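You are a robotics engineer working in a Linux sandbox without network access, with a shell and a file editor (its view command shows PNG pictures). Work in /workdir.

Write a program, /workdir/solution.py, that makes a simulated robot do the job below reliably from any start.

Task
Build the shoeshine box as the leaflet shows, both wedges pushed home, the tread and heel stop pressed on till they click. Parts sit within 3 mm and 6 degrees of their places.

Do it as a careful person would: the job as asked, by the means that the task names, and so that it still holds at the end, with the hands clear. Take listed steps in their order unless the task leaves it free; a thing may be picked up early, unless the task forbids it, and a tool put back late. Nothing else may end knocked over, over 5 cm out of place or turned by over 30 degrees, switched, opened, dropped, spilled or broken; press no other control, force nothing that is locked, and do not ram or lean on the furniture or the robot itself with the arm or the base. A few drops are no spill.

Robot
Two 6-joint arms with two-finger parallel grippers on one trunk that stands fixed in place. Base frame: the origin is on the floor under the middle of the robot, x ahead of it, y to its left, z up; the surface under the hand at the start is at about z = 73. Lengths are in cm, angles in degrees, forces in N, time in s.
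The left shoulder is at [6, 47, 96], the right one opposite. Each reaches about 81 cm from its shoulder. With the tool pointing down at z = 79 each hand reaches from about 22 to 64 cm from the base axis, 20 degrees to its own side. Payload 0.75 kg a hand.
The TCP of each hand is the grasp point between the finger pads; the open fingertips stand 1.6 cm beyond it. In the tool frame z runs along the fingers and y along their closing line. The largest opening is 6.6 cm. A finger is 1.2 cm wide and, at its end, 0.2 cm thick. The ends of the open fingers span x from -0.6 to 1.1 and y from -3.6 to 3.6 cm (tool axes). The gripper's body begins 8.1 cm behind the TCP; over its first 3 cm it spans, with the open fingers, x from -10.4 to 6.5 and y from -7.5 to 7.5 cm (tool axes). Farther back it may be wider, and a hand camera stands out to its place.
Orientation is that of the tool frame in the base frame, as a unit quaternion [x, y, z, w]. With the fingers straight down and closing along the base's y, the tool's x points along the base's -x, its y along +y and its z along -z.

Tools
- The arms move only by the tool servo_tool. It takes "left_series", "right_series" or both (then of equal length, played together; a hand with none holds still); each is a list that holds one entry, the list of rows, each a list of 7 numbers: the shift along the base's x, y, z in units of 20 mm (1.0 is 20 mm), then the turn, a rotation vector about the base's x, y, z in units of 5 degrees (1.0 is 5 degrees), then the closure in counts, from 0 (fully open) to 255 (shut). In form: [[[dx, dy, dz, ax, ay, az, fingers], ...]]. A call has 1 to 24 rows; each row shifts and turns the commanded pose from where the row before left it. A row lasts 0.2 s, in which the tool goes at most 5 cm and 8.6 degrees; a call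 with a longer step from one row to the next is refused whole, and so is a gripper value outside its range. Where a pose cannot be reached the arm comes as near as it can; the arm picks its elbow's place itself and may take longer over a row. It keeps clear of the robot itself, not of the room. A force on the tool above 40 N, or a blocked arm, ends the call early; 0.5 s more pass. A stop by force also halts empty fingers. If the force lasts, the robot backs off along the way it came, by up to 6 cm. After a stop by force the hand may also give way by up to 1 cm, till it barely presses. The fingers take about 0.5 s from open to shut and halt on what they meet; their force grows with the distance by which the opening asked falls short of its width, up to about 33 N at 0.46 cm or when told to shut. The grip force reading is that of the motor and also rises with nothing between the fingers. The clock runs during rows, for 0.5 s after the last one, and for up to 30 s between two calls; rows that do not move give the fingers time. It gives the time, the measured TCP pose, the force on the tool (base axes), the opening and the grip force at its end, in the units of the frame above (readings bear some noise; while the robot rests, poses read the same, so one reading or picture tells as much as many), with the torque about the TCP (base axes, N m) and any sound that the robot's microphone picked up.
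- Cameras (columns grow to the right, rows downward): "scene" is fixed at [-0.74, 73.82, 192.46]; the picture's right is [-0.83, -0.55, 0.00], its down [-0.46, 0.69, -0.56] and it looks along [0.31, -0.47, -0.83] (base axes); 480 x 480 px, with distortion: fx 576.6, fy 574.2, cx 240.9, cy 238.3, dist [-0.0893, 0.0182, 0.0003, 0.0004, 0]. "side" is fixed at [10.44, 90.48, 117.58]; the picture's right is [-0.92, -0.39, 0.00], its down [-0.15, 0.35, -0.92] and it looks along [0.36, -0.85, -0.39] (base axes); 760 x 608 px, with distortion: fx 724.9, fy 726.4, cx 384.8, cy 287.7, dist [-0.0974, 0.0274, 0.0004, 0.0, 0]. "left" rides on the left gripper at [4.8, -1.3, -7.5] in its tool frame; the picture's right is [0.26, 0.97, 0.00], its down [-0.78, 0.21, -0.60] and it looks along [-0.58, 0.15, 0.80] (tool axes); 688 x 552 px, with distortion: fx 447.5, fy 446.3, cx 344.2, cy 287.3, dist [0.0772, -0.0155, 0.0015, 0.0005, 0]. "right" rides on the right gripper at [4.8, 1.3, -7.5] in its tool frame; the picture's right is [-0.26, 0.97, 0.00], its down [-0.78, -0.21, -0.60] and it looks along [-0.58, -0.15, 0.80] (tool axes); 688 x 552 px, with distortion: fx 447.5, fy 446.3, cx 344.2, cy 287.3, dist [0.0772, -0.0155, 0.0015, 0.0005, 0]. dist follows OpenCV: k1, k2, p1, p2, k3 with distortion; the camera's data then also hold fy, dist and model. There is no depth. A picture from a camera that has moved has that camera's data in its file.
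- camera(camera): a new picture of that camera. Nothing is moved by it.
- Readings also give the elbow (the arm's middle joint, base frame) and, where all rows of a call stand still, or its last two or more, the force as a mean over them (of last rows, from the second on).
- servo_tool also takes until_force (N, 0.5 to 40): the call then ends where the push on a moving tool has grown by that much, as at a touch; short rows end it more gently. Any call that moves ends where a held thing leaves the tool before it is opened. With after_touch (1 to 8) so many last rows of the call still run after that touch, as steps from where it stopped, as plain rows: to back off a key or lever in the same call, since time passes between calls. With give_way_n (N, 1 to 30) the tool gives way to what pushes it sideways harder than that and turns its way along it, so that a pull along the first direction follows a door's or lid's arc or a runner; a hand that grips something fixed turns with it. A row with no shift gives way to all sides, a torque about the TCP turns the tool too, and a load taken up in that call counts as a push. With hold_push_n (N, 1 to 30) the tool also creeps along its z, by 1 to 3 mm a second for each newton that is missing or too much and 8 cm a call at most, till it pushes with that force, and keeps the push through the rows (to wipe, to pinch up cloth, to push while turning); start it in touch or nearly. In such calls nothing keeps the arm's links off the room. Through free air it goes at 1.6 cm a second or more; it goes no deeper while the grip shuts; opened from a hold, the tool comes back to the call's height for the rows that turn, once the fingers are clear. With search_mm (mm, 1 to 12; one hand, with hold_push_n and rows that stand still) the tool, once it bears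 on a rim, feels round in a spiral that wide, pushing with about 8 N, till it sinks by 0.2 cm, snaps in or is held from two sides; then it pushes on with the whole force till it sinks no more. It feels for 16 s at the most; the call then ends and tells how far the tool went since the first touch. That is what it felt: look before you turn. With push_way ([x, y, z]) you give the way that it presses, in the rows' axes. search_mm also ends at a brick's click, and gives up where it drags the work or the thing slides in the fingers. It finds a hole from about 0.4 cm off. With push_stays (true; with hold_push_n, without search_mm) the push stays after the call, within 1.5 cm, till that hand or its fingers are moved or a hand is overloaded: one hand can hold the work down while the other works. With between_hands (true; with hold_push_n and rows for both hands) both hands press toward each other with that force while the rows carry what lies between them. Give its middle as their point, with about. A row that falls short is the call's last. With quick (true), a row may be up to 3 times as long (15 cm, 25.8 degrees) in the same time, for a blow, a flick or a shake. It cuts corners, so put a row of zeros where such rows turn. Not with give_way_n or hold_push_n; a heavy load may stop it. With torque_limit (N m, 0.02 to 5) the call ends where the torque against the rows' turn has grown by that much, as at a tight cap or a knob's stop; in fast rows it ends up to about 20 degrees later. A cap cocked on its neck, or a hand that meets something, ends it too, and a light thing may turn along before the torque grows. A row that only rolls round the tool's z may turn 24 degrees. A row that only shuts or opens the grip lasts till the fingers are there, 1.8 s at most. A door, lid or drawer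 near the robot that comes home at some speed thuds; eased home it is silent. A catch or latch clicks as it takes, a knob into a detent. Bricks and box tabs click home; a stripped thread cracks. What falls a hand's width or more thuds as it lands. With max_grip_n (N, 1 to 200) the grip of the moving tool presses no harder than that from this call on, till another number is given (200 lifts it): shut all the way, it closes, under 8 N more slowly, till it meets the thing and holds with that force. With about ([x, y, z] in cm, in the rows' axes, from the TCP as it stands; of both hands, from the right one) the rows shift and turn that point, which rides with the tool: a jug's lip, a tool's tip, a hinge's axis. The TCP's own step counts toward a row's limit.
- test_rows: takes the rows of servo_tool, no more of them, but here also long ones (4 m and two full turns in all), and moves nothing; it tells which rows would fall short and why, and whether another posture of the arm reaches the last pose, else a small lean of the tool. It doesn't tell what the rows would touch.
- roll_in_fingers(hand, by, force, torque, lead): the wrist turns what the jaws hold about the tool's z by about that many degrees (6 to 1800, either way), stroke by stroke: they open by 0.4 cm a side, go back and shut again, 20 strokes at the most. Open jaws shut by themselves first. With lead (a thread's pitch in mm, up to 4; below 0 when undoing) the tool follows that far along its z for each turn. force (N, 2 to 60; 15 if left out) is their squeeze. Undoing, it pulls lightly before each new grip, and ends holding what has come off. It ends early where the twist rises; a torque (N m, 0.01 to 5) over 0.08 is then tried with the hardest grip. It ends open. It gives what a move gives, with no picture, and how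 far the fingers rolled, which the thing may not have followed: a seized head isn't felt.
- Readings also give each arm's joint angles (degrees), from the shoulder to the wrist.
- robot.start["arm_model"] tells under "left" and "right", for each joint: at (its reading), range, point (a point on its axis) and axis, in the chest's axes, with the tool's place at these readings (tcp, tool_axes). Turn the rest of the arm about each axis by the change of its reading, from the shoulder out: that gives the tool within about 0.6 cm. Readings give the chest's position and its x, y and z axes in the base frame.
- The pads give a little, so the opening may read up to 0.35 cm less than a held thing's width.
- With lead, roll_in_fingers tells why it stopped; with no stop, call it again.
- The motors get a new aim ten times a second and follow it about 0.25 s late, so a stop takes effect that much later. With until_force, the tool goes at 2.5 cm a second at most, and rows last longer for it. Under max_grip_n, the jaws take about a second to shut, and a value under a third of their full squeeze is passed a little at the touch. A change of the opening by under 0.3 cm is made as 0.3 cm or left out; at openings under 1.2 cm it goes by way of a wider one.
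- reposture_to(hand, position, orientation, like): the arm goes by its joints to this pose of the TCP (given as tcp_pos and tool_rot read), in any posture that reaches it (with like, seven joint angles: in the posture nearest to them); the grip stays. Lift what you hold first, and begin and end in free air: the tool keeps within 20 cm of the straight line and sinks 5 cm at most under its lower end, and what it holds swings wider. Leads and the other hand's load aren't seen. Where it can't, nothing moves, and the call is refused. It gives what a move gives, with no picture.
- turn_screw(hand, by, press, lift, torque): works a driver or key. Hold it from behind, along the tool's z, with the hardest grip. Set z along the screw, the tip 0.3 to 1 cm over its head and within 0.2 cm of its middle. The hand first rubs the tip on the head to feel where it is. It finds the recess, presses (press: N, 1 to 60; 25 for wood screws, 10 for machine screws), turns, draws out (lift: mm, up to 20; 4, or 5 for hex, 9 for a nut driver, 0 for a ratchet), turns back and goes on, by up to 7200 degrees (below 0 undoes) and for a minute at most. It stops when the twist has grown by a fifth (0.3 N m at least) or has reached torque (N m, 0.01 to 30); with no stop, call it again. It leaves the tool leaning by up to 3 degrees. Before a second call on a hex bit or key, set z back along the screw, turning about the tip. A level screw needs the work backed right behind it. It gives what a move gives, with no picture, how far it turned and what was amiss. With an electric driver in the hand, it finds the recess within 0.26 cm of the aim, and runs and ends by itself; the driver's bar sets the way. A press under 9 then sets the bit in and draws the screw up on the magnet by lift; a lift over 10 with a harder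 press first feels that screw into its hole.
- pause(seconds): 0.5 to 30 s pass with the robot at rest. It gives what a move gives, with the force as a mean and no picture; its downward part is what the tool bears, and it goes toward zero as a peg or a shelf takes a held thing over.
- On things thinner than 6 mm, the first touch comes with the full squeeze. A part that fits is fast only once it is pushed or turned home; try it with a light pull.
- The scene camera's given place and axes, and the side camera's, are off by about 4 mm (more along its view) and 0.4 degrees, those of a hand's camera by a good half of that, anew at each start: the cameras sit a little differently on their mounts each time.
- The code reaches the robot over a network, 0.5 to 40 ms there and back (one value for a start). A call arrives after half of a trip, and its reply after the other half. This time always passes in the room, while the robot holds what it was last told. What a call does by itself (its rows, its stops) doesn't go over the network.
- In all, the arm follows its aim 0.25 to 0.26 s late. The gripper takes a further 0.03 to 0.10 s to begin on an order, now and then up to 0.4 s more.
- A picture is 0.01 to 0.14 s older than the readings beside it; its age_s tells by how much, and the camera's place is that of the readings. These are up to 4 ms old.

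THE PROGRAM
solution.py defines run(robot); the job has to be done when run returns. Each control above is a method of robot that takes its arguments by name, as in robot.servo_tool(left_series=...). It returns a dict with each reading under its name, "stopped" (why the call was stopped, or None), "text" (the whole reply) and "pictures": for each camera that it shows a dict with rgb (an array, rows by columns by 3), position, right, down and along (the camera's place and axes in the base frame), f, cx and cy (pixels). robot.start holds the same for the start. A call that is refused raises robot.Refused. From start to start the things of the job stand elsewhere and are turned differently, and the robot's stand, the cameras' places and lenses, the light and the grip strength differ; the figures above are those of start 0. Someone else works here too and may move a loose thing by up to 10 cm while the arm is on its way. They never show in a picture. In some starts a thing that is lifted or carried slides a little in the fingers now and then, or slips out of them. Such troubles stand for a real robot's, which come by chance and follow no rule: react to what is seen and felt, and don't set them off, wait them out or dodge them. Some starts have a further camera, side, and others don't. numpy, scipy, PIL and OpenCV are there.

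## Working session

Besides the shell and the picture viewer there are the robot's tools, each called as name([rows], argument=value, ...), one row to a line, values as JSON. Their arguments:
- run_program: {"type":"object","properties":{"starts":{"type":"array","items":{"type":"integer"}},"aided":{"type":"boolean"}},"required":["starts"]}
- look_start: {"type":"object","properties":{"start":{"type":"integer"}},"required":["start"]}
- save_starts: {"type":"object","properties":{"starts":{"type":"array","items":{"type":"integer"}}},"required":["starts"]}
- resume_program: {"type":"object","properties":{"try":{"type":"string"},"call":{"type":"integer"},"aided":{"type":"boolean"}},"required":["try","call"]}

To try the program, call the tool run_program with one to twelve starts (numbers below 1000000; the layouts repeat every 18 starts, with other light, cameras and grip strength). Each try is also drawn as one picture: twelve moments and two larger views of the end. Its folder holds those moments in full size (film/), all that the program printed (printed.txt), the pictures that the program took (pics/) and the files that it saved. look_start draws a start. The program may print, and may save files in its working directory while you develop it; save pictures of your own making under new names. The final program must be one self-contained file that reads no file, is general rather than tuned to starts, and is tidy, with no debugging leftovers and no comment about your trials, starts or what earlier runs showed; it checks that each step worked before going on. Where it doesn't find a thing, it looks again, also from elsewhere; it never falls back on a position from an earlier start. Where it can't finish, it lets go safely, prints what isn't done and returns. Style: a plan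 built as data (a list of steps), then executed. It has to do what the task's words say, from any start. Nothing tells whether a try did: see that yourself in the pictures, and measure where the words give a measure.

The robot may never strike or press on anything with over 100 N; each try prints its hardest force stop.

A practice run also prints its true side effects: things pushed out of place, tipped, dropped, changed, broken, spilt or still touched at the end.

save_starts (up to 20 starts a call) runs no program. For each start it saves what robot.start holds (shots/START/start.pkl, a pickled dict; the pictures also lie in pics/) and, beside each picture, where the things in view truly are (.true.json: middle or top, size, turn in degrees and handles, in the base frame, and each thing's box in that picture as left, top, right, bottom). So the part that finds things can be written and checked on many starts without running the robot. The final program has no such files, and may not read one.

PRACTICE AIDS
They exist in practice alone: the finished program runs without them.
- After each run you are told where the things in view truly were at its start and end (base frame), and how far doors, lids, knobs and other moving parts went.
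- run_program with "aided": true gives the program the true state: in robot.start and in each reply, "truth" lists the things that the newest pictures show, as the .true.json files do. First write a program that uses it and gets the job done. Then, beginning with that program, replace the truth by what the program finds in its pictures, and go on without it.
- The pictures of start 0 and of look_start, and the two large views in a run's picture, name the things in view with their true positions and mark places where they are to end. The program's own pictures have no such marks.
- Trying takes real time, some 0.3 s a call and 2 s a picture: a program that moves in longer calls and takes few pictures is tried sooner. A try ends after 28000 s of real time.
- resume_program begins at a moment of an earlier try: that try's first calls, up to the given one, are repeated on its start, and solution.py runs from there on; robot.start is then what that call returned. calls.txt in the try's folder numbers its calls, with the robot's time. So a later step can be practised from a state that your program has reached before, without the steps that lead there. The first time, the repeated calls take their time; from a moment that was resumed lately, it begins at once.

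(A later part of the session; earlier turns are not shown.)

```bash
cd /workdir; cat src/00_geometry.py src/10_parts.py src/15_body.py
```

```text
"""Builds the shoeshine box of the leaflet with two arms and their hand cameras.

Lengths are in cm and angles in degrees, poses are 4 x 4 matrices in the base frame.
"""
import copy
import itertools
from dataclasses import dataclass, field
from functools import cached_property

import cv2
import numpy as np
from scipy.ndimage import distance_transform_edt
from scipy.optimize import least_squares
from scipy.spatial import ConvexHull, cKDTree
from scipy.spatial.transform import Rotation

# ---------------------------------------------------------------- geometry

X, Y, Z = np.eye(3)
TABLE = 73.0


class Trouble(Exception):
    """A step did not come out as it should."""


def unit(v):
    v = np.asarray(v, float)
    return v / np.maximum(np.linalg.norm(v, axis=-1, keepdims=True), 1e-12)


def turn(axis, angle):
    """Rotation matrices about one axis, for any array of angles."""
    a = np.radians(np.asarray(angle, float))[..., None, None]
    k = np.cross(np.eye(3), axis)
    return np.eye(3) + np.sin(a) * k + (1 - np.cos(a)) * (k @ k)


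def spin(vector):
    return turn(unit(vector), np.linalg.norm(vector))


def spin_of(rotation):
    return Rotation.from_matrix(rotation).as_rotvec(degrees=True)


def frame(rotation=np.eye(3), place=(0, 0, 0)):
    rotation, place = np.asarray(rotation, float), np.asarray(place, float)
    pose = np.zeros(np.broadcast_shapes(rotation.shape[:-2], place.shape[:-1]) + (4, 4))
    pose[..., :3, :3], pose[..., :3, 3], pose[..., 3, 3] = rotation, place, 1
    return pose


def at(x=0.0, y=0.0, z=0.0, yaw=0.0):
    return frame(turn(Z, yaw), np.stack(np.broadcast_arrays(x, y, z), -1))


def inverse(pose):
    back = np.swapaxes(pose[..., :3, :3], -1, -2)
    return frame(back, -(back @ pose[..., :3, 3:])[..., 0])


def carry(pose, points):
    return np.asarray(points, float) @ np.swapaxes(pose[..., :3, :3], -1, -2) + (
        pose[:3, 3] if pose.ndim == 2 else pose[..., None, :3, 3])


def shifted(pose, shift):
    return frame(place=shift) @ pose


def nudged(pose, twist):
    """The pose after a shift (first three) and a turn about its own origin (last three), in base axes."""
    return frame(spin(twist[3:]) @ pose[:3, :3], pose[:3, 3] + twist[:3])


def twist_to(start, end):
    return np.r_[end[:3, 3] - start[:3, 3], spin_of(end[:3, :3] @ start[:3, :3].T)]


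def apart(start, end):
    twist = twist_to(start, end)
    return np.linalg.norm(twist[:3]), np.linalg.norm(twist[3:])


def between(start, end, step=1.0, angle=3.0):
    """Poses along the straight way from start (left out) to end."""
    twist, (far, turned) = twist_to(start, end), apart(start, end)
    count = int(max(far / step, turned / angle)) + 1
    return np.array([nudged(start, twist * k / count) for k in range(1, count + 1)])


def heading(pose):
    return np.degrees(np.arctan2(pose[1, 0], pose[0, 0]))


def wrapped(angle, period=360):
    return (angle + period / 2) % period - period / 2


# ---------------------------------------------------------------- kinematics

SIDES = {"left": -1, "right": 1}
UPPER_ARM, FOREARM, HAND, CRANK = 30.585, 30.0, 19.972, 11.228
FLANGE = turn(Y, 90)
FAULTS = np.array([1.5, 0.6, 0.6, 3.5, 2.5, 3.5, 0.1, 0.2, 0.15, 0.25, 0.4, 0.15, 0.15, 0.15, 0.2, 0.2, 0.2])


class Linkage:
    """An arm's kinematics, from joint readings to true poses.

    Its fault holds what the readings do not show, each in units of its usual size (FAULTS): the offsets
    of the six joints, shift and tilt of the arm's base, and shift and turn of its camera.
    """

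    def __init__(self, side, fault=np.zeros(len(FAULTS))):
        self.side, self.sign, self.fault = side, SIDES[side], fault
        self.offsets, shift, tilt, lens_shift, lens_turn = np.split(fault * FAULTS, [6, 9, 11, 14])
        self.base = frame(spin([*tilt, 0]), shift + (6, -47 * self.sign, 96))
        self.shoulder, self.lens = self.base[:3, 3], frame(spin(lens_turn), lens_shift)

    def chain(self, q):
        """Tool pose, and a point on and the direction of each joint's axis."""
        s, q = self.sign, q + self.offsets
        waist = self.base[:3, :3] @ turn(Z, s * q[..., 0])
        elbow = self.shoulder + (waist @ turn(Y, q[..., 1] + CRANK))[..., 2] * UPPER_ARM
        fore = waist @ turn(Y, q[..., 1] + q[..., 2] - 90)
        wrist = elbow + fore[..., 0] * FOREARM
        bent = fore @ turn(X, s * q[..., 3]) @ turn(Y, q[..., 4])
        tool = frame(bent @ turn(X, s * q[..., 5]) @ FLANGE, wrist + bent[..., 0] * HAND)
        base = np.broadcast_to(self.shoulder, elbow.shape)
        axes = [s * waist[..., 2], waist[..., 1], waist[..., 1], s * fore[..., 0], bent[..., 1], s * bent[..., 0]]
        return tool, np.stack([base, base, elbow, wrist, wrist, wrist], -2), np.stack(axes, -2)

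    def forward(self, q):
        return self.chain(q)[0]

    def solve(self, tool):
        """Joint angles for tool poses, elbow up and wrist bent down; NaN where the arm is too short."""
        s, tool = self.sign, inverse(self.base) @ tool
        wrist = tool[..., :3, 3] - HAND * tool[..., :3, 2]
        cosine = ((wrist ** 2).sum(-1) - UPPER_ARM ** 2 - FOREARM ** 2) / (2 * UPPER_ARM * FOREARM)
        bend = np.arccos(np.where(np.abs(cosine) <= 1, cosine, np.nan))
        lean = (np.arctan2(np.hypot(wrist[..., 0], wrist[..., 1]), wrist[..., 2])
                - np.arctan2(FOREARM * np.sin(bend), UPPER_ARM + FOREARM * cosine))
        swing = np.arctan2(wrist[..., 1], wrist[..., 0])
        fore = turn(Z, np.degrees(swing)) @ turn(Y, np.degrees(lean + bend) - 90)
        m = np.swapaxes(fore, -1, -2) @ tool[..., :3, :3] @ FLANGE.T
        angles = [s * swing, lean, bend, s * np.arctan2(m[..., 1, 0], -m[..., 2, 0]),
                  np.arccos(np.clip(m[..., 0, 0], -1, 1)), s * np.arctan2(m[..., 0, 1], m[..., 0, 2])]
        return np.degrees(np.stack(angles, -1)) + [0, -CRANK, CRANK, 0, 0, 0] - self.offsets

    def twists(self, q, point):
        """How a point that rides with the tool shifts and turns for one degree of each joint (6 x 6)."""
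        _, pivots, axes = self.chain(q)
        return np.vstack([np.radians(np.cross(axes, point - pivots)).T, axes.T])

    def levers(self, q, camera):
        """How the camera, which has this pose, shifts and turns with each unit of the fault."""
        eye, tilts = camera[:3, 3], np.array([X, Y])
        tilting = np.c_[np.radians(np.cross(tilts, eye - self.shoulder)), tilts].T
        return np.c_[self.twists(q, eye), np.eye(6, 3), tilting, np.kron(np.eye(2), camera[:3, :3])] * FAULTS


# ---------------------------------------------------------------- the kit

UPRIGHT = frame(turn(X, 90))
GRAIN, HALO = 0.1, 4.0


class Prism:
    """Outlines (the first with the solid inside, the others holes) drawn out along z, with an optional round edge."""

    def __init__(self, loops, low, high, pose=frame(), radius=0.0, spacing=0.35):
        loops = [np.asarray(loop, float) for loop in loops]
        turning = [cv2.contourArea(loop.astype(np.float32), True) > 0 for loop in loops]
        self.loops = [loop if (k == 0) == turning[k] else loop[::-1] for k, loop in enumerate(loops)]
        self.low, self.high, self.pose, self.radius, self.spacing = low, high, pose, radius, spacing
        self.starts = np.vstack(self.loops)
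        self.ends = np.vstack([np.roll(loop, -1, 0) for loop in self.loops])
        self.box = np.array([np.r_[loops[0].min(0), low], np.r_[loops[0].max(0), high]])
        self.corner = self.box[0, :2] - HALO
        solid = np.zeros(((np.ptp(self.box, axis=0)[1::-1] + 2 * HALO) / GRAIN).astype(int), np.uint8)
        cv2.fillPoly(solid, [np.round((loop - self.corner) / GRAIN * 16).astype(np.int32) for loop in loops], 1, shift=4)
        outside, inside = (cv2.distanceTransform(m, cv2.DIST_L2, 5) for m in (1 - solid, solid))
        self.field = (outside - np.maximum(inside - 1, 0)) * GRAIN

    def edges(self):
        """Rows of point, direction, the two faces' normals, length, radius, and whether the edge is sharp."""
        rows = []

        def add(start, end, first, second, sharp):
            length = np.linalg.norm(end - start)
            count = max(1, round(length / self.spacing))
            rows.extend(np.r_[start + (end - start) * (k + 0.5) / count, unit(end - start), first, second,
                              length / count, self.radius, sharp and not self.radius] for k in range(count))

        for loop in self.loops:
            steps = np.roll(loop, -1, 0) - loop
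            normals = unit(np.c_[steps[:, 1], -steps[:, 0], np.zeros(len(loop))])
            for point, step, normal, before in zip(loop, steps, normals, np.roll(normals, 1, 0)):
                add(np.r_[point, self.high], np.r_[point + step, self.high], normal, Z, True)
                add(np.r_[point, self.low], np.r_[point + step, self.low], normal, -Z, True)
                add(np.r_[point, self.low], np.r_[point, self.high], normal, before, normal @ before < 0.8)
        rows = np.array(rows)
        rows[:, :12] = (rows[:, :12].reshape(-1, 3) @ self.pose[:3, :3].T).reshape(-1, 12)
        rows[:, :3] += self.pose[:3, 3]
        return rows

    def distance(self, points):
        """Signed distance of points given in the frame of the part."""
        p = carry(inverse(self.pose), points)
        cell = np.round((p[:, :2] - self.corner) / GRAIN).astype(int)
        kept = np.clip(cell, 0, np.array(self.field.shape[::-1]) - 1)
        flat = self.field[kept[:, 1], kept[:, 0]] + np.abs(cell - kept).max(1) * GRAIN
        tall = np.maximum(self.low - p[:, 2], p[:, 2] - self.high)
        outside = np.hypot(np.maximum(flat, 0), np.maximum(tall, 0))
        return outside + np.minimum(np.maximum(flat, tall), 0) - self.radius

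    def hides(self, eye, points):
        """Which of the points the prism hides from the eye, all in the frame of the part."""
        back = inverse(self.pose)
        eye = carry(back, eye)
        rays = carry(back, points) - eye + 1e-9
        walls = np.sort((self.box[None] - eye) / rays[:, None], 1)
        enter, leave = np.maximum(walls[:, 0].max(1), 0), np.minimum(walls[:, 1].min(1), 1)
        hidden = enter < leave
        ray = rays[hidden, :2]
        a, b = self.starts - eye[:2], self.ends - eye[:2]
        side_a, side_b = (ray[:, :1] * c[:, 1] - ray[:, 1:] * c[:, 0] for c in (a, b))
        crossing = (side_a > 0) != (side_b > 0)
        where = (a[:, 0] * b[:, 1] - a[:, 1] * b[:, 0]) / np.where(crossing, side_b - side_a, 1)
        before = (crossing & (where < enter[hidden, None] + 1e-9)).sum(1)
        within = (crossing & (where < leave[hidden, None])).sum(1) - before
        hidden[hidden] = (before % 2 == 1) | (within > 0)
        return hidden


def oblong(length, width, x=0.0, y=0.0):
    return np.array([(1, -1), (1, 1), (-1, 1), (-1, -1)]) * (length / 2, width / 2) + (x, y)


def disc(diameter, x=0.0, y=0.0, sides=16):
    a = np.arange(sides) * 2 * np.pi / sides
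    return np.c_[np.cos(a), np.sin(a)] * diameter / (1 + np.cos(np.pi / sides)) + (x, y)


def mirrored(half, axis=0):
    half = np.array(half, float)
    return np.vstack([half, half[::-1] * ((-1, 1), (1, -1))[axis]])


def notch(x, width, mouth, depth, lead=0.15):
    """A notch in an outline that runs toward +x along its lower edge, or toward -x along its upper edge."""
    s = np.sign(depth)
    w, c = s * width / 2, s * lead
    return [(x - w - c, mouth), (x - w, mouth + c), (x - w, mouth + depth),
            (x + w, mouth + depth), (x + w, mouth + c), (x + w + c, mouth)]


def board(half, thickness, holes=()):
    return [Prism([mirrored(half), *holes], -thickness / 2, thickness / 2, UPRIGHT)]


def peg(diameter, low, high, x=0.0):
    return Prism([disc(diameter - 0.2, x)], low + 0.1, high - 0.1, radius=0.1, spacing=0.15)


class Kind:
    """A sort of thing: its shape as it sits in the box, its colour, the rolls about its x with which it
    can lie, and the turns that leave it the same: about its z, and over about its x."""

    def __init__(self, name, prisms, colour=None, rolls=(0,), turns=(0, 180), over=(0,), count=1):
        self.name, self.prisms, self.colour, self.count = name, prisms, colour, count
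        self.rests = [turn(X, roll) for roll in rolls]
        self.edges = np.vstack([prism.edges() for prism in prisms])
        points = self.edges[:, :3] + unit(self.edges[:, 6:9] + self.edges[:, 9:12]) * self.edges[:, 13:14]
        self.skin = points[np.unique(np.round(points / 0.6), axis=0, return_index=True)[1]]
        self.hull = points[ConvexHull(points).vertices]
        self.middle, self.half = (points.min(0) + points.max(0)) / 2, np.ptp(points, axis=0) / 2
        self.reach = np.linalg.norm(points - self.middle, axis=1).max()
        centre = frame(place=self.middle)
        self.twins = np.array([centre @ frame(turn(X, b) @ turn(Z, a)) @ inverse(centre) for b in over for a in turns])

    def distance(self, points):
        return np.min([prism.distance(points) for prism in self.prisms], 0)

    def resting(self, rotation, height=TABLE):
        """The pose with this turn in which it lies at a height, its middle over the origin."""
        place = -rotation @ self.middle
        return frame(rotation, (place[0], place[1], height - (self.hull @ rotation[2]).min()))


SOLE = [(-9.2, 0.95), (-8.9, 1.55), (-8.5, 2.0), (-8, 2.3), (-7, 2.53), (-6, 2.6), (-5, 2.6), (-4, 2.53), (-3, 2.35),
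        (-2, 2.1), (-1, 2.0), (0, 2.05), (1, 2.2), (2, 2.45), (3, 2.7), (4, 2.85), (5, 2.9), (6, 2.8), (7, 2.5),
        (8, 1.95), (9.2, 0.9)]
TREAD_END = [(1.9, -2.2), (2.5, -2.04), (2.94, -1.6), (3.1, -1.0), (3.1, 1.0), (2.94, 1.6), (2.5, 2.04), (1.9, 2.2)]

FLOOR = Kind("floor", [Prism([oblong(28, 16), oblong(1.32, 7.15, 11.5), oblong(1.32, 7.15, -11.5)], 0, 1.7)], "brown")
END = Kind("end board", board(
    [(3.35, -1.2), (3.5, -1.05), (3.5, 0), (8, 0), (8, 6.85), *notch(6.2, 1.0, 6.85, -3.5, 0.2), (4.75, 6.85),
     (2.75, 13.4), (1.5, 13.4), (1.5, 17.4), (1.2, 17.7)], 1.2, [oblong(1.1, 1.3, 0, 15.4)]), "tan", (0, 90), count=2)
SIDE = Kind("side board", board(
    [*notch(11.5, 1.32, 0, 3.5), (14, 0), (14, 7), *notch(3.8, 1.0, 7, -3.5)], 0.9), "red", (0, 90, 180), count=2)
DIVIDER = Kind("divider", board([*notch(6.2, 1.0, 0, 3.5), (8, 0), (8, 7)], 0.9), "tan", (0, 90, 180), count=2)
BRIDGE = Kind("bridge", [Prism(
    [mirrored([(15.7, -2.75), (16.5, -1.95), (16.5, 1.95), (15.7, 2.75)]), oblong(1.4, 3.15, 11.5),
     oblong(1.4, 3.15, -11.5), disc(1.32, 5), disc(1.32, -5)], 0, 1.4)], "brown", (0, 90), over=(0, 180))
WEDGE = Kind("wedge", [Prism(
    [[(-2.8, 0), (2.8, 0), (2.8, 0.6), (2.65, 0.77), (-2.8, 1.55)]], -0.5, 0.5, UPRIGHT, spacing=0.15)],
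    "red", (0, 90, -90, 180), (0,), count=2)
PILLAR = Kind("pillar", [
    peg(1.2, -1.0, 4.6), Prism([disc(2.4, sides=24)], 0.5, 3.1, spacing=0.2),
    Prism([disc(3.0, sides=32)], 0, 0.5), Prism([disc(3.0, sides=32)], 3.1, 3.6)],
    "tan", (0, 90), range(0, 360, 15), (0, 180), 2)
FOOTREST = Kind("footrest", [Prism(
    [mirrored(SOLE, 1), disc(1.27, 5), disc(1.27, -5), disc(0.55, 2.8), disc(0.55, 7.2),
     disc(0.55, -7.6, 1.3), disc(0.55, -7.6, -1.3)], 0, 1.2)], "grey", turns=(0,), over=(0, 180))
TREAD = Kind("tread", [Prism([mirrored(TREAD_END)], 0, 0.7, spacing=0.2),
                       peg(0.5, -0.8, 0.2, 2.2), peg(0.5, -0.8, 0.2, -2.2)], "black", (0, 180))
HEEL = Kind("heel stop", [Prism([oblong(3.6, 1.0)], 0.2, 1.2, radius=0.2, spacing=0.15),
                          peg(0.5, -0.8, 0.2, 1.3), peg(0.5, -0.8, 0.2, -1.3)], "brass", (90, 180, 0))
RACK = Kind("rack", [Prism([oblong(16, 31)], 0, 3.2)])
TRAY = Kind("fittings board", [Prism([oblong(20, 17), disc(1.32, -6, 5.5), disc(1.32, 2, 5.5)], 0, 1.4),
                               Prism([oblong(2.7, 2.7, -4.5, -4)], 1.4, 2.4), Prism([oblong(1.9, 1.6, 5.5, -4)], 1.4, 2.4)],
            "grey", turns=(0,))
PLATFORM = Kind("platform", [Prism([oblong(14, 120, 11.2)], 78.3, 83.3, spacing=20)])


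@dataclass(eq=False)
class Thing:
    kind: Kind
    pose: np.ndarray
    seat: np.ndarray = None
    home: bool = False

    @property
    def middle(self):
        return carry(self.pose, self.kind.middle)

    def distance(self, points):
        return self.kind.distance(carry(inverse(self.pose), points))

    @property
    def skin(self):
        return carry(self.pose, self.kind.skin)


def stocked_rack():
    """The rack with the six boards that stand in it at first."""
    boards = zip((SIDE, SIDE, DIVIDER, DIVIDER, END, END), np.arange(-2.5, 3) * 5.4)
    return [Thing(kind, at(0, y, 0.8) @ kind.resting(np.eye(3))) for kind, y in boards] + [Thing(RACK, at(z=TABLE))]


# ---------------------------------------------------------------- the robot's own shape

TIP = 1.7
FINGER_LEVELS = np.array([(TIP, -0.35, 0.8, 0.0, 0.2), (-3.9, -2.35, 2.8, 0.5, 2.7),
                          (-4.6, -2.5, 2.95, 0.6, 2.9), (-7.0, -1.7, 2.1, 1.0, 2.9)])


def finger_points(heights, grown=0.0):
    """Corners of one finger's cross sections, with y counted outward from its pad."""
    rows = [[np.interp(-z, -FINGER_LEVELS[:, 0], column) for column in FINGER_LEVELS.T] for z in heights]
    return np.array([(x, y, z + grown) for z, x0, x1, y0, y1 in rows
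                     for x in (x0 - grown, (x0 + x1) / 2, x1 + grown) for y in (y0 - grown / 2, y1 + grown)])


FINGER_SKIN = finger_points([TIP, 1.1, 0.5, -0.2, -1.0, -1.9, -2.9, -3.9, -4.6, -5.8])
FINGER_SHADE = np.unique(ConvexHull(finger_points(FINGER_LEVELS[:, 0], 0.2)).equations.round(4), axis=0)
HAND_BALLS = np.array(
    [(x, y, -8.65, 1.2) for x in (-2.0, -0.5, 1.0) for y in np.linspace(-6.4, 6.4, 9)]
    + [(3.6, 1.3, -8.5, 1.1), (5.5, 1.3, -8.0, 1.5), (-0.6, 0, -11.6, 3.0), (-0.3, 0, -15.5, 3.4), (0, 0, -20, 3.8),
       (-4.5, 0, -12.2, 2.0), (-7.6, 0, -12.2, 2.9), (-9.6, 0, -11.2, 2.9)])


def hand_balls(side, opening):
    """Balls (x, y, z, radius) in the tool frame that stand for the fingers and the hand."""
    finger = np.c_[FINGER_SKIN, np.zeros(len(FINGER_SKIN))] + np.multiply.outer(opening, [(0, 0.5, 0, 0)])
    hand = np.broadcast_to(HAND_BALLS * (1, SIDES[side], 1, 1) + (0, 0, 0, 0.3), np.shape(opening) + HAND_BALLS.shape)
    return np.concatenate([finger, finger * (1, -1, 1, 1), hand], -2)


def link_balls(linkage, q):
    """Balls (x, y, z, radius) in the base frame that stand for the upper arm and the forearm."""
    pivots = linkage.chain(q)[1]
    steps = np.linspace(0.15, 1, 6)[:, None]
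    spans = [pivots[..., k, None, :] * (1 - steps) + pivots[..., k + 1, None, :] * steps for k in (1, 2)]
    centres = np.concatenate(spans, -2)
    return np.concatenate([centres, np.full(centres.shape[:-1] + (1,), 4.0)], -1)


class Posture:
    """An arm as it truly stands."""

    def __init__(self, linkage, q, opening):
        self.linkage, self.q, self.opening, self.tool = linkage, q, opening, linkage.forward(q)

    def balls(self):
        hand = HAND_BALLS * (1, self.linkage.sign, 1, 1)
        return np.vstack([np.c_[carry(self.tool, hand[:, :3]), hand[:, 3]], link_balls(self.linkage, self.q)])

    def hides(self, eye, points, own):
        hidden = np.zeros(len(points), bool)
        back = inverse(self.tool)
        for s in (1, -1):
            start, ends = (carry(back, p) * (1, s, 1) - Y * self.opening / 2 for p in (eye, points))
            here, there = (p @ FINGER_SHADE[:, :3].T + FINGER_SHADE[:, 3] for p in (start, ends))
            outer = here > 0
            with np.errstate(divide="ignore", invalid="ignore"):
                enter = np.where(there[:, outer] < 0, here[outer] / (here - there)[:, outer], 2).max(1)
                leave = np.where(there[:, ~outer] > 0, here[~outer] / (here - there)[:, ~outer], 1).min(1)
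            hidden |= enter < leave
        if not own:
            balls, rays = self.balls(), points - eye
            length = np.linalg.norm(rays, axis=1, keepdims=True)
            along = rays / length @ (balls[:, :3] - eye).T
            off = ((balls[:, :3] - eye) ** 2).sum(1) - along ** 2
            hidden |= ((off < (balls[:, 3] + 0.4) ** 2) & (along > 0) & (along < length)).any(1)
        return hidden
```

```bash
cd /workdir; cat src/30_motion.py src/40_planning.py
```

```text
# ---------------------------------------------------------------- driving the soft arms

SAG = np.array([(0.05, -0.36, 0.04, 0, -0.05, 0), (0, 1.74, 0.85, 2.3, 1.8, 0)])
FRICTION = np.array([(0.08, 0.07, 0.31, 0.08, 0.12, 0.08), (0, 0.84, 0.14, 0, 0, 0)])
STIFFNESS = np.array([1.25, 6.8, 8.0, 1.05, 2.0, 0.5])
WIDEST = 6.6
ROW_UNITS = np.array([2, 2, 2, 5, 5, 5])


class Arm:
    """What is known of one arm: its readings, the pose it was last told, and what it holds."""

    def __init__(self, side, calibration):
        self.side, self.calibration, self.nominal = side, calibration, Linkage(side)
        self.q = self.opening = self.aim = self.held = self.grasp = self.grip = self.squeezed = None
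        self.closure, self.trim, self.adrift = 0, np.zeros(6), True

    @property
    def linkage(self):
        return self.calibration[self.side]

    @property
    def tool(self):
        return self.linkage.forward(self.q)

    @property
    def slipped(self):
        return self.opening < max(self.squeezed - 0.7, self.squeezed / 2)

    def solve(self, tool):
        return self.linkage.solve(tool)

    def read(self, reply):
        rotation = Rotation.from_quat(reply[self.side + "_tool_rot"]).as_matrix()
        self.q = self.nominal.solve(frame(rotation, reply[self.side + "_tcp_pos"]))
        joints = np.delete(reply[self.side + "_joint angles"], 2)
        if not np.abs(self.q - joints).max() < 0.3:
            self.q = joints
        self.opening = reply[self.side + "_opening"]
        if self.held:
            self.held.pose = self.tool @ self.grasp

    def aim_for(self, q, way=0.0):
        """The pose to ask for, so that joints that are going this way (-1 to 1 each) come to read q."""
        load = -self.nominal.twists(q, carry(self.nominal.forward(q), -12 * Z))[2]
        lag = SAG[0] + SAG[1] * load - way * (FRICTION[0] + FRICTION[1] * np.abs(load)) + self.trim
        return self.nominal.forward(q - lag)

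    def aim_to_push(self, tool, force):
        """The pose to ask for, so that the fingertips push with a force while the tool stands in a pose."""
        q = self.solve(tool)
        torques = np.degrees(self.linkage.twists(q, carry(tool, TIP * Z))[:3]).T @ force / 100
        return self.aim_for(q + torques / STIFFNESS, np.clip((self.solve(shifted(tool, unit(force))) - q) / 0.4, -1, 1))

    def aims_along(self, path, dwell):
        """Aims for a path of joint angles that make up for sag and friction, and then rest on its end."""
        way, aims = np.zeros(6), []
        for step, q in zip(np.diff(np.vstack([self.q, path]), axis=0), path):
            way = np.clip(way + step / 0.2, -1, 1)
            aims.append(self.aim_for(q, way))
        return aims + aims[-1:] * dwell + [self.aim_for(path[-1])]

    def rows_to(self, aims):
        rows = []
        for aim in aims:
            for pose in between(self.aim, aim, 4.8, 8.3):
                rows.append([*(twist_to(self.aim, pose) / ROW_UNITS).tolist(), self.closure])
                self.aim = pose
        return rows


class Rig:
    """The robot's controls, with the readings kept up to date."""

    def __init__(self, robot):
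        self.robot = robot
        self.calibration = {side: Linkage(side) for side in SIDES}
        self.arms = {side: Arm(side, self.calibration) for side in SIDES}
        self.reply, self.heard = robot.start, []
        for arm in self.arms.values():
            arm.read(robot.start)
            arm.aim = arm.aim_for(arm.q)

    def other(self, arm):
        return next(a for a in self.arms.values() if a is not arm)

    def call(self, control, **arguments):
        try:
            self.reply = getattr(self.robot, control)(**arguments)
        except self.robot.Refused as refusal:
            raise Trouble(f"{control} was refused: {refusal}") from refusal
        for arm in self.arms.values():
            arm.read(self.reply)
        self.heard += [line for line in self.reply["text"].split("truth")[0].splitlines() if any(w in line for w in ("sound", "hear", "click", "thud"))]
        return self.reply

    def picture(self, arm):
        picture = self.robot.camera(camera=arm.side)["pictures"][arm.side]
        return View(arm.side, picture, {a.side: (a.q, a.opening) for a in self.arms.values()}, self.calibration)

    def play(self, aims, **options):
        """Sends each arm through its aims. Returns why it was cut short, if it was."""
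        series = {arm: arm.rows_to(poses) for arm, poses in aims.items()}
        count = max(map(len, series.values()))
        for arm, rows in series.items():
            rows += [[0] * 6 + [arm.closure]] * (count - len(rows))
        for first in range(0, count, 24):
            reply = self.call("servo_tool", **{f"{arm.side}_series": [rows[first:first + 24]]
                                               for arm, rows in series.items()}, **options)
            short = reply["stopped"] or next((key for key in reply if "out of reach" in key), None)
            if short:
                for arm in series:
                    arm.aim, arm.adrift = arm.nominal.forward(arm.q), True
                return short
        return None

    def anchor(self, arm):
        """Makes the pose that the arm was last told known exactly."""
        aim = arm.aim_for(arm.q)
        self.call("reposture_to", hand=arm.side, position=aim[:3, 3].tolist(),
                  orientation=Rotation.from_matrix(aim[:3, :3]).as_quat().tolist())
        arm.aim, arm.adrift = aim, False

    def follow(self, arm, path, dwell=0):
        """Goes along a path of joint angles on which nothing should stop the arm."""
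        short = self.play({arm: arm.aims_along(path, dwell)})
        if short:
            raise Trouble(f"the {arm.side} arm stopped: {short}")

    def line(self, arm, goal, step=1.0, start=None):
        """Joint angles along the straight way of the tool to a goal."""
        path = arm.solve(between(arm.tool if start is None else start, goal, step, 3 * step))
        if np.isnan(path).any():
            raise Trouble(f"the {arm.side} arm is too short")
        return path

    def slide(self, arm, goal, step=1.0):
        self.follow(arm, self.line(arm, goal, step), dwell=2)

    def settle(self, arm, goal, point=None, within=(0.1, 0.1, 0.15), step=1.0, tries=5):
        """Slides to a goal in free air, and corrects till a point that rides with the tool is where it should be."""
        local = np.zeros(3) if point is None else carry(inverse(arm.tool), point)
        for _ in range(tries):
            self.slide(arm, goal, step)
            arm.trim += 0.45 * np.clip(arm.q - arm.solve(goal), -1, 1)
            if (np.abs(carry(arm.tool, local) - carry(goal, local)) < within).all():
                return

    def grip(self, arm, opening):
        closure = int(np.clip(round(255 * (1 - opening / WIDEST)), 0, 255))
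        if closure != arm.closure:
            arm.closure = closure
            self.play({arm: [arm.aim] * 2})


# ---------------------------------------------------------------- ways to hold the parts

PAD = np.array([0.22, 0.0, 0.8])
TIP_CORNERS = np.array([(-0.35, 0, TIP), (0.8, 0, TIP)])
LEANS = np.arange(-60, 61, 7.5)


@dataclass
class Grasp:
    pose: np.ndarray
    width: float
    opening: float
    cost: float


def pointing(way, closing, pad, lowest=None):
    """The tool pose with its pads' middle at a point, or raised from there till its fingertips end at a height."""
    way = unit(way - (way @ closing) * closing)
    pose = frame(np.c_[np.cross(closing, way), closing, way], pad)
    pose[:3, 3] -= pose[:3, :3] @ PAD
    if lowest is not None:
        pose[2, 3] += lowest - carry(pose, TIP_CORNERS)[:, 2].min()
    return pose


def grasps(closing, width, pads, lowest=None, leans=LEANS, gap=0.8, cost=0.0):
    """Grasps across one width at each pad point (x, y, z, cost), with every lean and both ways round."""
    return [Grasp(pointing(turn(closing, lean) @ -Z, sign * closing, pad[:3], lowest), width,
                  min(width + 2 * gap, WIDEST), cost + pad[3])
            for pad in pads for lean in leans for sign in (1, -1)]


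def spaced(offsets, height, cost_per_cm):
    return [(x, 0, height, abs(x) * cost_per_cm) for x in offsets]


def nipping(closing, width, middle, depth, cost=0.0):
    """Grasps from all round that end with the fingertips a little beyond a point."""
    choices = grasps(closing, width, [(*middle, 0)], leans=np.arange(-180, 180, 7.5), cost=cost)
    return [Grasp(g.pose @ at(z=PAD[2] - TIP + depth), g.width, g.opening, g.cost) for g in choices]


GRASPS = {
    END: grasps(X, 3.0, [(0, 0, 15.6, 0)]) + grasps(Y, 1.2, [(0, 0, 14.4, 0), (0, 0, 11.5, 0.5)]),
    SIDE: grasps(Y, 0.9, spaced((0, -1.5, 1.5, -6.5, 6.5), 5.4, 0.4))
    + grasps(Y, 0.9, spaced((0, -6.5, 6.5), 6.15, 0.4), gap=0.45, cost=2),
    DIVIDER: grasps(Y, 0.9, spaced((0, -2, 2, -3.5, 3.5), 5.4, 0.3)),
    BRIDGE: grasps(Y, 5.5, spaced((0, -1.5, 1.5, -3, 3), 0, 1), lowest=0.3),
    WEDGE: grasps(Y, 1.0, [(-2.3, 0, 0, 0), (-0.8, 0, 0, 0)], lowest=0.2)
    + grasps(X, 5.6, [(0, 0, 0, 0)], lowest=0.15, leans=LEANS[4:-4], cost=4)
    + nipping(X, 5.6, (0, 0, 0.4), 0.0, 12),
    PILLAR: nipping(Y, 3.0, (0, 0, 2.6), 0.9) + nipping(Y, 3.0, (0, 0, 3.2), 0.7, 1),
    FOOTREST: grasps(Y, 4.0, [(-1.0, 0, 0, 0)], lowest=0.18),
    TREAD: grasps(Y, 4.4, [(0, 0, 0, 0)], lowest=0.1) + grasps(Y, 4.4, [(0, 0, 0, 0)], lowest=0.3, gap=0.4, cost=3)
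    + grasps(X, 6.2, [(0, 0, 0, 0)], lowest=0.1, cost=5) + nipping(X, 6.2, (0, 0, 0.35), 0.5, 12),
    HEEL: nipping(X, 4.0, (0, 0, 0.8), 0.3) + nipping(X, 4.0, (0, 0, 0.85), 0.0, 2) + nipping(Y, 1.4, (0, 0, 0.7), 0.45, 1),
}
STRIP_GRASPS = [grasp for tilt in (0, -12, 12) for grasp in grasps(
    turn(Y, tilt) @ X, 1.84, [(x, y, 0, abs(y) / 4) for x in (-13.08, 13.08) for y in (0, -2, 2)],
    0.55, LEANS[2:-2:2], 0.35, abs(tilt) / 4)]


# ---------------------------------------------------------------- room to move

PARK = np.array([-5, -25, 110, 0, 90, 0.0])
EASY_LOW, EASY_HIGH = np.array([-100, -50, 58, -90, 35, -150]), np.array([100, 45, 130, 90, 105, 150])
HARD_LOW, HARD_HIGH = np.array([-120, -75, 30, -150, 14, -168]), np.array([120, 64, 152, 150, 119, 168])
FAR = 4.0
LOW_SPOTS = np.array([(-0.35, 0, TIP, 0.04), (0.8, 0, TIP, 0.04), (5.5, 0, -8.0, 1.85), (-9.6, 0, -11.2, 3.25)])
POKES = np.array([turn(Z, a) @ turn(Y, 180 - lean) @ turn(Z, roll)
                  for lean in (0, 15, 30, 45) for a in range(0, 360, 20 if lean else 360) for roll in range(0, 360, 20)])


def strain(q):
    """How near joint angles come to the arm's limits: 0 when easy, endless when beyond them."""
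    over = np.maximum((EASY_LOW - q) / (EASY_LOW - HARD_LOW), (q - EASY_HIGH) / (HARD_HIGH - EASY_HIGH)).clip(0)
    return np.where((over <= 1).all(-1), 4 * (over ** 2).sum(-1), np.inf)


def placed(poses, balls):
    centres = carry(poses, balls[..., :3])
    return np.concatenate([centres, np.broadcast_to(balls[..., 3:], centres.shape[:-1] + (1,))], -1)


def specks(points):
    return np.c_[points, np.zeros(len(points))]


def ball_gap(balls, others):
    gaps = np.linalg.norm(balls[..., None, :3] - others[:, :3], axis=-1) - balls[..., None, 3] - others[:, 3]
    return gaps.min((-1, -2))


class Scene:
    """The things that have been found, and spots of whatever else stands about."""

    def __init__(self):
        self.things, self.surroundings = [], None

    def of(self, *kinds):
        return [thing for thing in self.things if thing.kind in kinds]

    def but(self, *things):
        return [thing for thing in self.things if thing not in things]

    def gaps(self, balls, things):
        """For each set of balls, the least gap to the things, the surroundings, the robot's stand and the table."""
        centres, radii = balls[..., :3].reshape(-1, 3), balls[..., 3].ravel()
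        gap = np.minimum(centres[:, 2] - radii - TABLE, FAR)
        low, high = centres.min(0) - radii.max() - FAR, centres.max(0) + radii.max() + FAR
        for thing in [STAND, *things]:
            if (thing.middle + thing.kind.reach > low).all() and (thing.middle - thing.kind.reach < high).all():
                local = carry(inverse(thing.pose), centres)
                near = (np.abs(local - thing.kind.middle) - thing.kind.half).max(1) - radii < gap
                gap[near] = np.minimum(gap[near], thing.kind.distance(local[near]) - radii[near])
        if self.surroundings is not None:
            gap = np.minimum(gap, self.surroundings.distance(centres) - radii)
        return gap.reshape(balls.shape[:-1]).min(-1)

    def room(self, arm, path, opening, things, load=None):
        """The gap round an arm, and round a load given as balls in the tool frame, at each of a path's postures."""
        tools = arm.linkage.forward(path)
        hand = placed(tools, hand_balls(arm.side, opening))
        parts = [hand, link_balls(arm.linkage, path)] + ([] if load is None else [placed(tools, load)])
        base = np.array([np.r_[arm.linkage.shoulder - drop * Z, 7] for drop in (0, 7)])
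        return np.minimum(self.gaps(np.concatenate(parts, -2), things), ball_gap(hand[..., -len(HAND_BALLS):, :], base))


def bulk(arm, q):
    """Balls that take in a whole arm, with its fingers and what they hold, for keeping the arms apart."""
    extra = [(0, 0, -4.5, 5.5), (0, 0, -0.5, 4)]
    if arm.held:
        skin = carry(arm.grasp, arm.held.kind.skin)
        extra += [(*point, 2) for point in skin[np.unique(np.round(skin / 3), axis=0, return_index=True)[1]]]
    hand = np.vstack([HAND_BALLS * (1, SIDES[arm.side], 1, 1), extra])
    return np.concatenate([placed(arm.linkage.forward(q), hand), link_balls(arm.linkage, q)], -2)


def stepped(arm, stops):
    """A path that runs through joint angles in short steps."""
    pieces = []
    for start, end in zip(stops, stops[1:]):
        far = apart(*arm.linkage.forward(np.array([start, end])))[0]
        pieces.append(np.linspace(start, end, int(max(np.abs(end - start).max() / 4.5, far / 2.2)) + 2)[1:])
    return np.vstack(pieces)


def route(scene, arm, goal, other, margin=1.8):
    """A path of joint angles to the goal that keeps clear of all things and of the other arm, or None."""
    things = scene.but(arm.held, other.held)
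    load = specks(carry(arm.grasp, arm.held.kind.skin)) if arm.held else None
    opening, obstacle = max(arm.opening, WIDEST * (1 - arm.closure / 255)), bulk(other, other.q)

    def gaps(path):
        return np.minimum(scene.room(arm, path, opening, things, load), ball_gap(bulk(arm, path), obstacle) - 1.5)

    ends = np.array([arm.q, goal])
    tools, end_gaps = arm.linkage.forward(ends), gaps(ends)

    def free(path):
        if not np.isfinite(strain(path[1:-1])).all() and np.isfinite(strain(ends)).all():
            return False
        places = arm.linkage.forward(path)[:, None, :3, 3]
        needed = np.minimum((end_gaps - 0.3 + 0.15 * np.linalg.norm(places - tools[:, :3, 3], axis=-1)).min(1), margin)
        return all((gaps(path[k::4]) >= needed[k::4]).all() for k in range(min(4, len(path))))

    def raised(k, lift, pull):
        inward = unit((arm.linkage.shoulder - tools[k, :3, 3]) * (1, 1, 0))
        return arm.solve(shifted(tools[k], lift * Z + pull * inward))

    random = np.random.default_rng(0)
    ways = [[]] + [[raised(0, a, a / 3), raised(1, b, b / 3)] for a, b in
                   ((3, 3), (7, 1), (1, 7), (7, 7), (13, 2), (2, 13), (13, 7), (7, 13), (13, 13), (20, 7), (7, 20))]
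    for _ in range(80):
        middle = ends.mean(0) + random.normal((0, -14, 0, 0, 0, 0), (14, 12, 14, 12, 12, 12))
        first, last = (raised(k, random.uniform(0, 12), random.uniform(0, 8)) for k in (0, 1))
        ways.append([first, middle, last])
    ways = [[ends[0], *way, goal] for way in ways if np.isfinite(way).all()]
    paths = (stepped(arm, way) for way in ways)
    return next((path for path in paths if free(path)), None)


def backed(tool, far=4.5):
    """Where the tool stands before it takes hold, and after it has let go."""
    return frame(place=far * unit(Z - tool[..., :3, 2])) @ tool


def hold_costs(scene, arm, choices, poses, shifts, things=None):
    """The cost of each grasp on a thing at each pose, if the hand must also pass the shifts and back away.

    Without things, only the arm's reach counts.
    """
    tools = poses[:, None] @ np.array([grasp.pose for grasp in choices])
    stops = [tools, backed(tools, 2), backed(tools), *(shifted(tools, shift) for shift in shifts)]
    q = arm.solve(np.stack(stops))
    lean, roll = np.degrees(np.arccos(np.clip(-tools[..., 2, 2], -1, 1))), np.abs(tools[..., 2, 1])
    cost = strain(q).max(0) + (lean / 40) ** 2 + np.where(roll < 0.65, 6 * roll, np.inf)
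    cost[(lean > 75) | ((tools[..., 2, :3] @ LOW_SPOTS[:, :3].T - LOW_SPOTS[:, 3]).min(-1) + tools[..., 2, 3] < TABLE)] = np.inf
    if things is not None and np.isfinite(cost).any():
        open_to = np.broadcast_to([grasp.opening for grasp in choices], cost.shape)
        kept = np.isfinite(cost)
        gap = np.min([scene.room(arm, stop[kept], open_to[kept], things) for stop in q], 0)
        cost[kept] += np.where(gap > 0.04, 12 * np.maximum(0.35 - gap, 0), np.inf)
    return cost


def best_poke(scene, arm, part, point, way, far, obstacle=None):
    """The cost and the pose with which shut fingertips best touch a part at a point, to push it far along a way."""
    corners = np.array([(x, y, 0) for x in (-0.57, 0.57) for y in (-0.2, 0.2)])
    ahead = (corners @ (way @ POKES).T).max(0)
    poses = frame(POKES, point - POKES @ (PAD[0], 0, TIP) - ahead[:, None] * way)
    starts, ends = shifted(poses, -1.2 * way), shifted(poses, far * way)
    q = arm.solve(np.stack([backed(starts), starts, ends, backed(ends)]))
    costs = strain(q).max(0) + 6 * (1 - POKES[..., 2] @ unit(0.7 * way - Z)) + np.abs(q[1] - arm.q).max(1) / 150
    order = np.argsort(costs)[:np.isfinite(costs).sum()]
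    for some in np.array_split(order, len(order) // 50 + 1) if len(order) else ():
        gap = np.minimum(scene.room(arm, q[:2, some], 0.0, scene.things), scene.room(arm, q[2:, some], 0.0, scene.but(part))).min(0)
        if obstacle is not None:
            gap = np.minimum(gap, ball_gap(bulk(arm, q[:, some]), obstacle).min(0) - 1)
        if gap.max() > 0.15:
            total = costs[some] + np.where(gap > 0.15, 12 * np.maximum(0.35 - gap, 0), np.inf)
            return total.min(), poses[some[total.argmin()]]
    return np.inf, None


def vantages(scene, arm, other, point, distances):
    """Postures, clear of all things, from which the arm's camera sees a point between and beyond its fingers."""
    grid = np.array(list(itertools.product(range(0, 360, 20), (12, 27, 43, 60, 78), distances, range(0, 360, 30))), float)
    sight = turn(Z, grid[:, 0]) @ turn(Y, 90 + grid[:, 1]) @ turn(Z, grid[:, 3])
    eye = frame(sight, point - grid[:, 2:3] * sight[..., 2])
    q = arm.solve(eye @ inverse(frame(turn(Y, -24), (4.8, 1.3 * arm.linkage.sign, -7.5))))
    cost = strain(q) + np.abs(q - arm.q).max(1) / 150
    q, cost = q.reshape(-1, 12, 6), np.nan_to_num(cost, nan=np.inf, posinf=np.inf).reshape(-1, 12)
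    order = np.argsort(cost, 1)[:, :2]
    q, cost = np.take_along_axis(q, order[..., None], 1), np.take_along_axis(cost, order, 1)
    kept = cost < 4
    if kept.any():
        kept[kept] = (scene.room(arm, q[kept], WIDEST, scene.things) > 2) & (
            ball_gap(bulk(arm, q[kept]), bulk(other, other.q)) > 3.5)
    kept[:, 1] &= ~kept[:, 0]
    return q[kept], cost[kept]


def telling(view, thing, things, pivot):
    """How much a view tells of a thing's pose about a pivot, as an information matrix."""
    points, ways, weight = outline(view, thing, things, 40)
    sight = points - view.eye
    pull = unit(np.cross(ways, sight)) * view.matrix[0, 0] / np.linalg.norm(sight, axis=1, keepdims=True)
    twists = np.c_[pull, np.cross(points - pivot, pull) / 6]
    weight = weight / (1 + (np.linalg.norm(points - pivot, axis=1) / 8) ** 2)
    return (twists.T * weight) @ twists / 4
```

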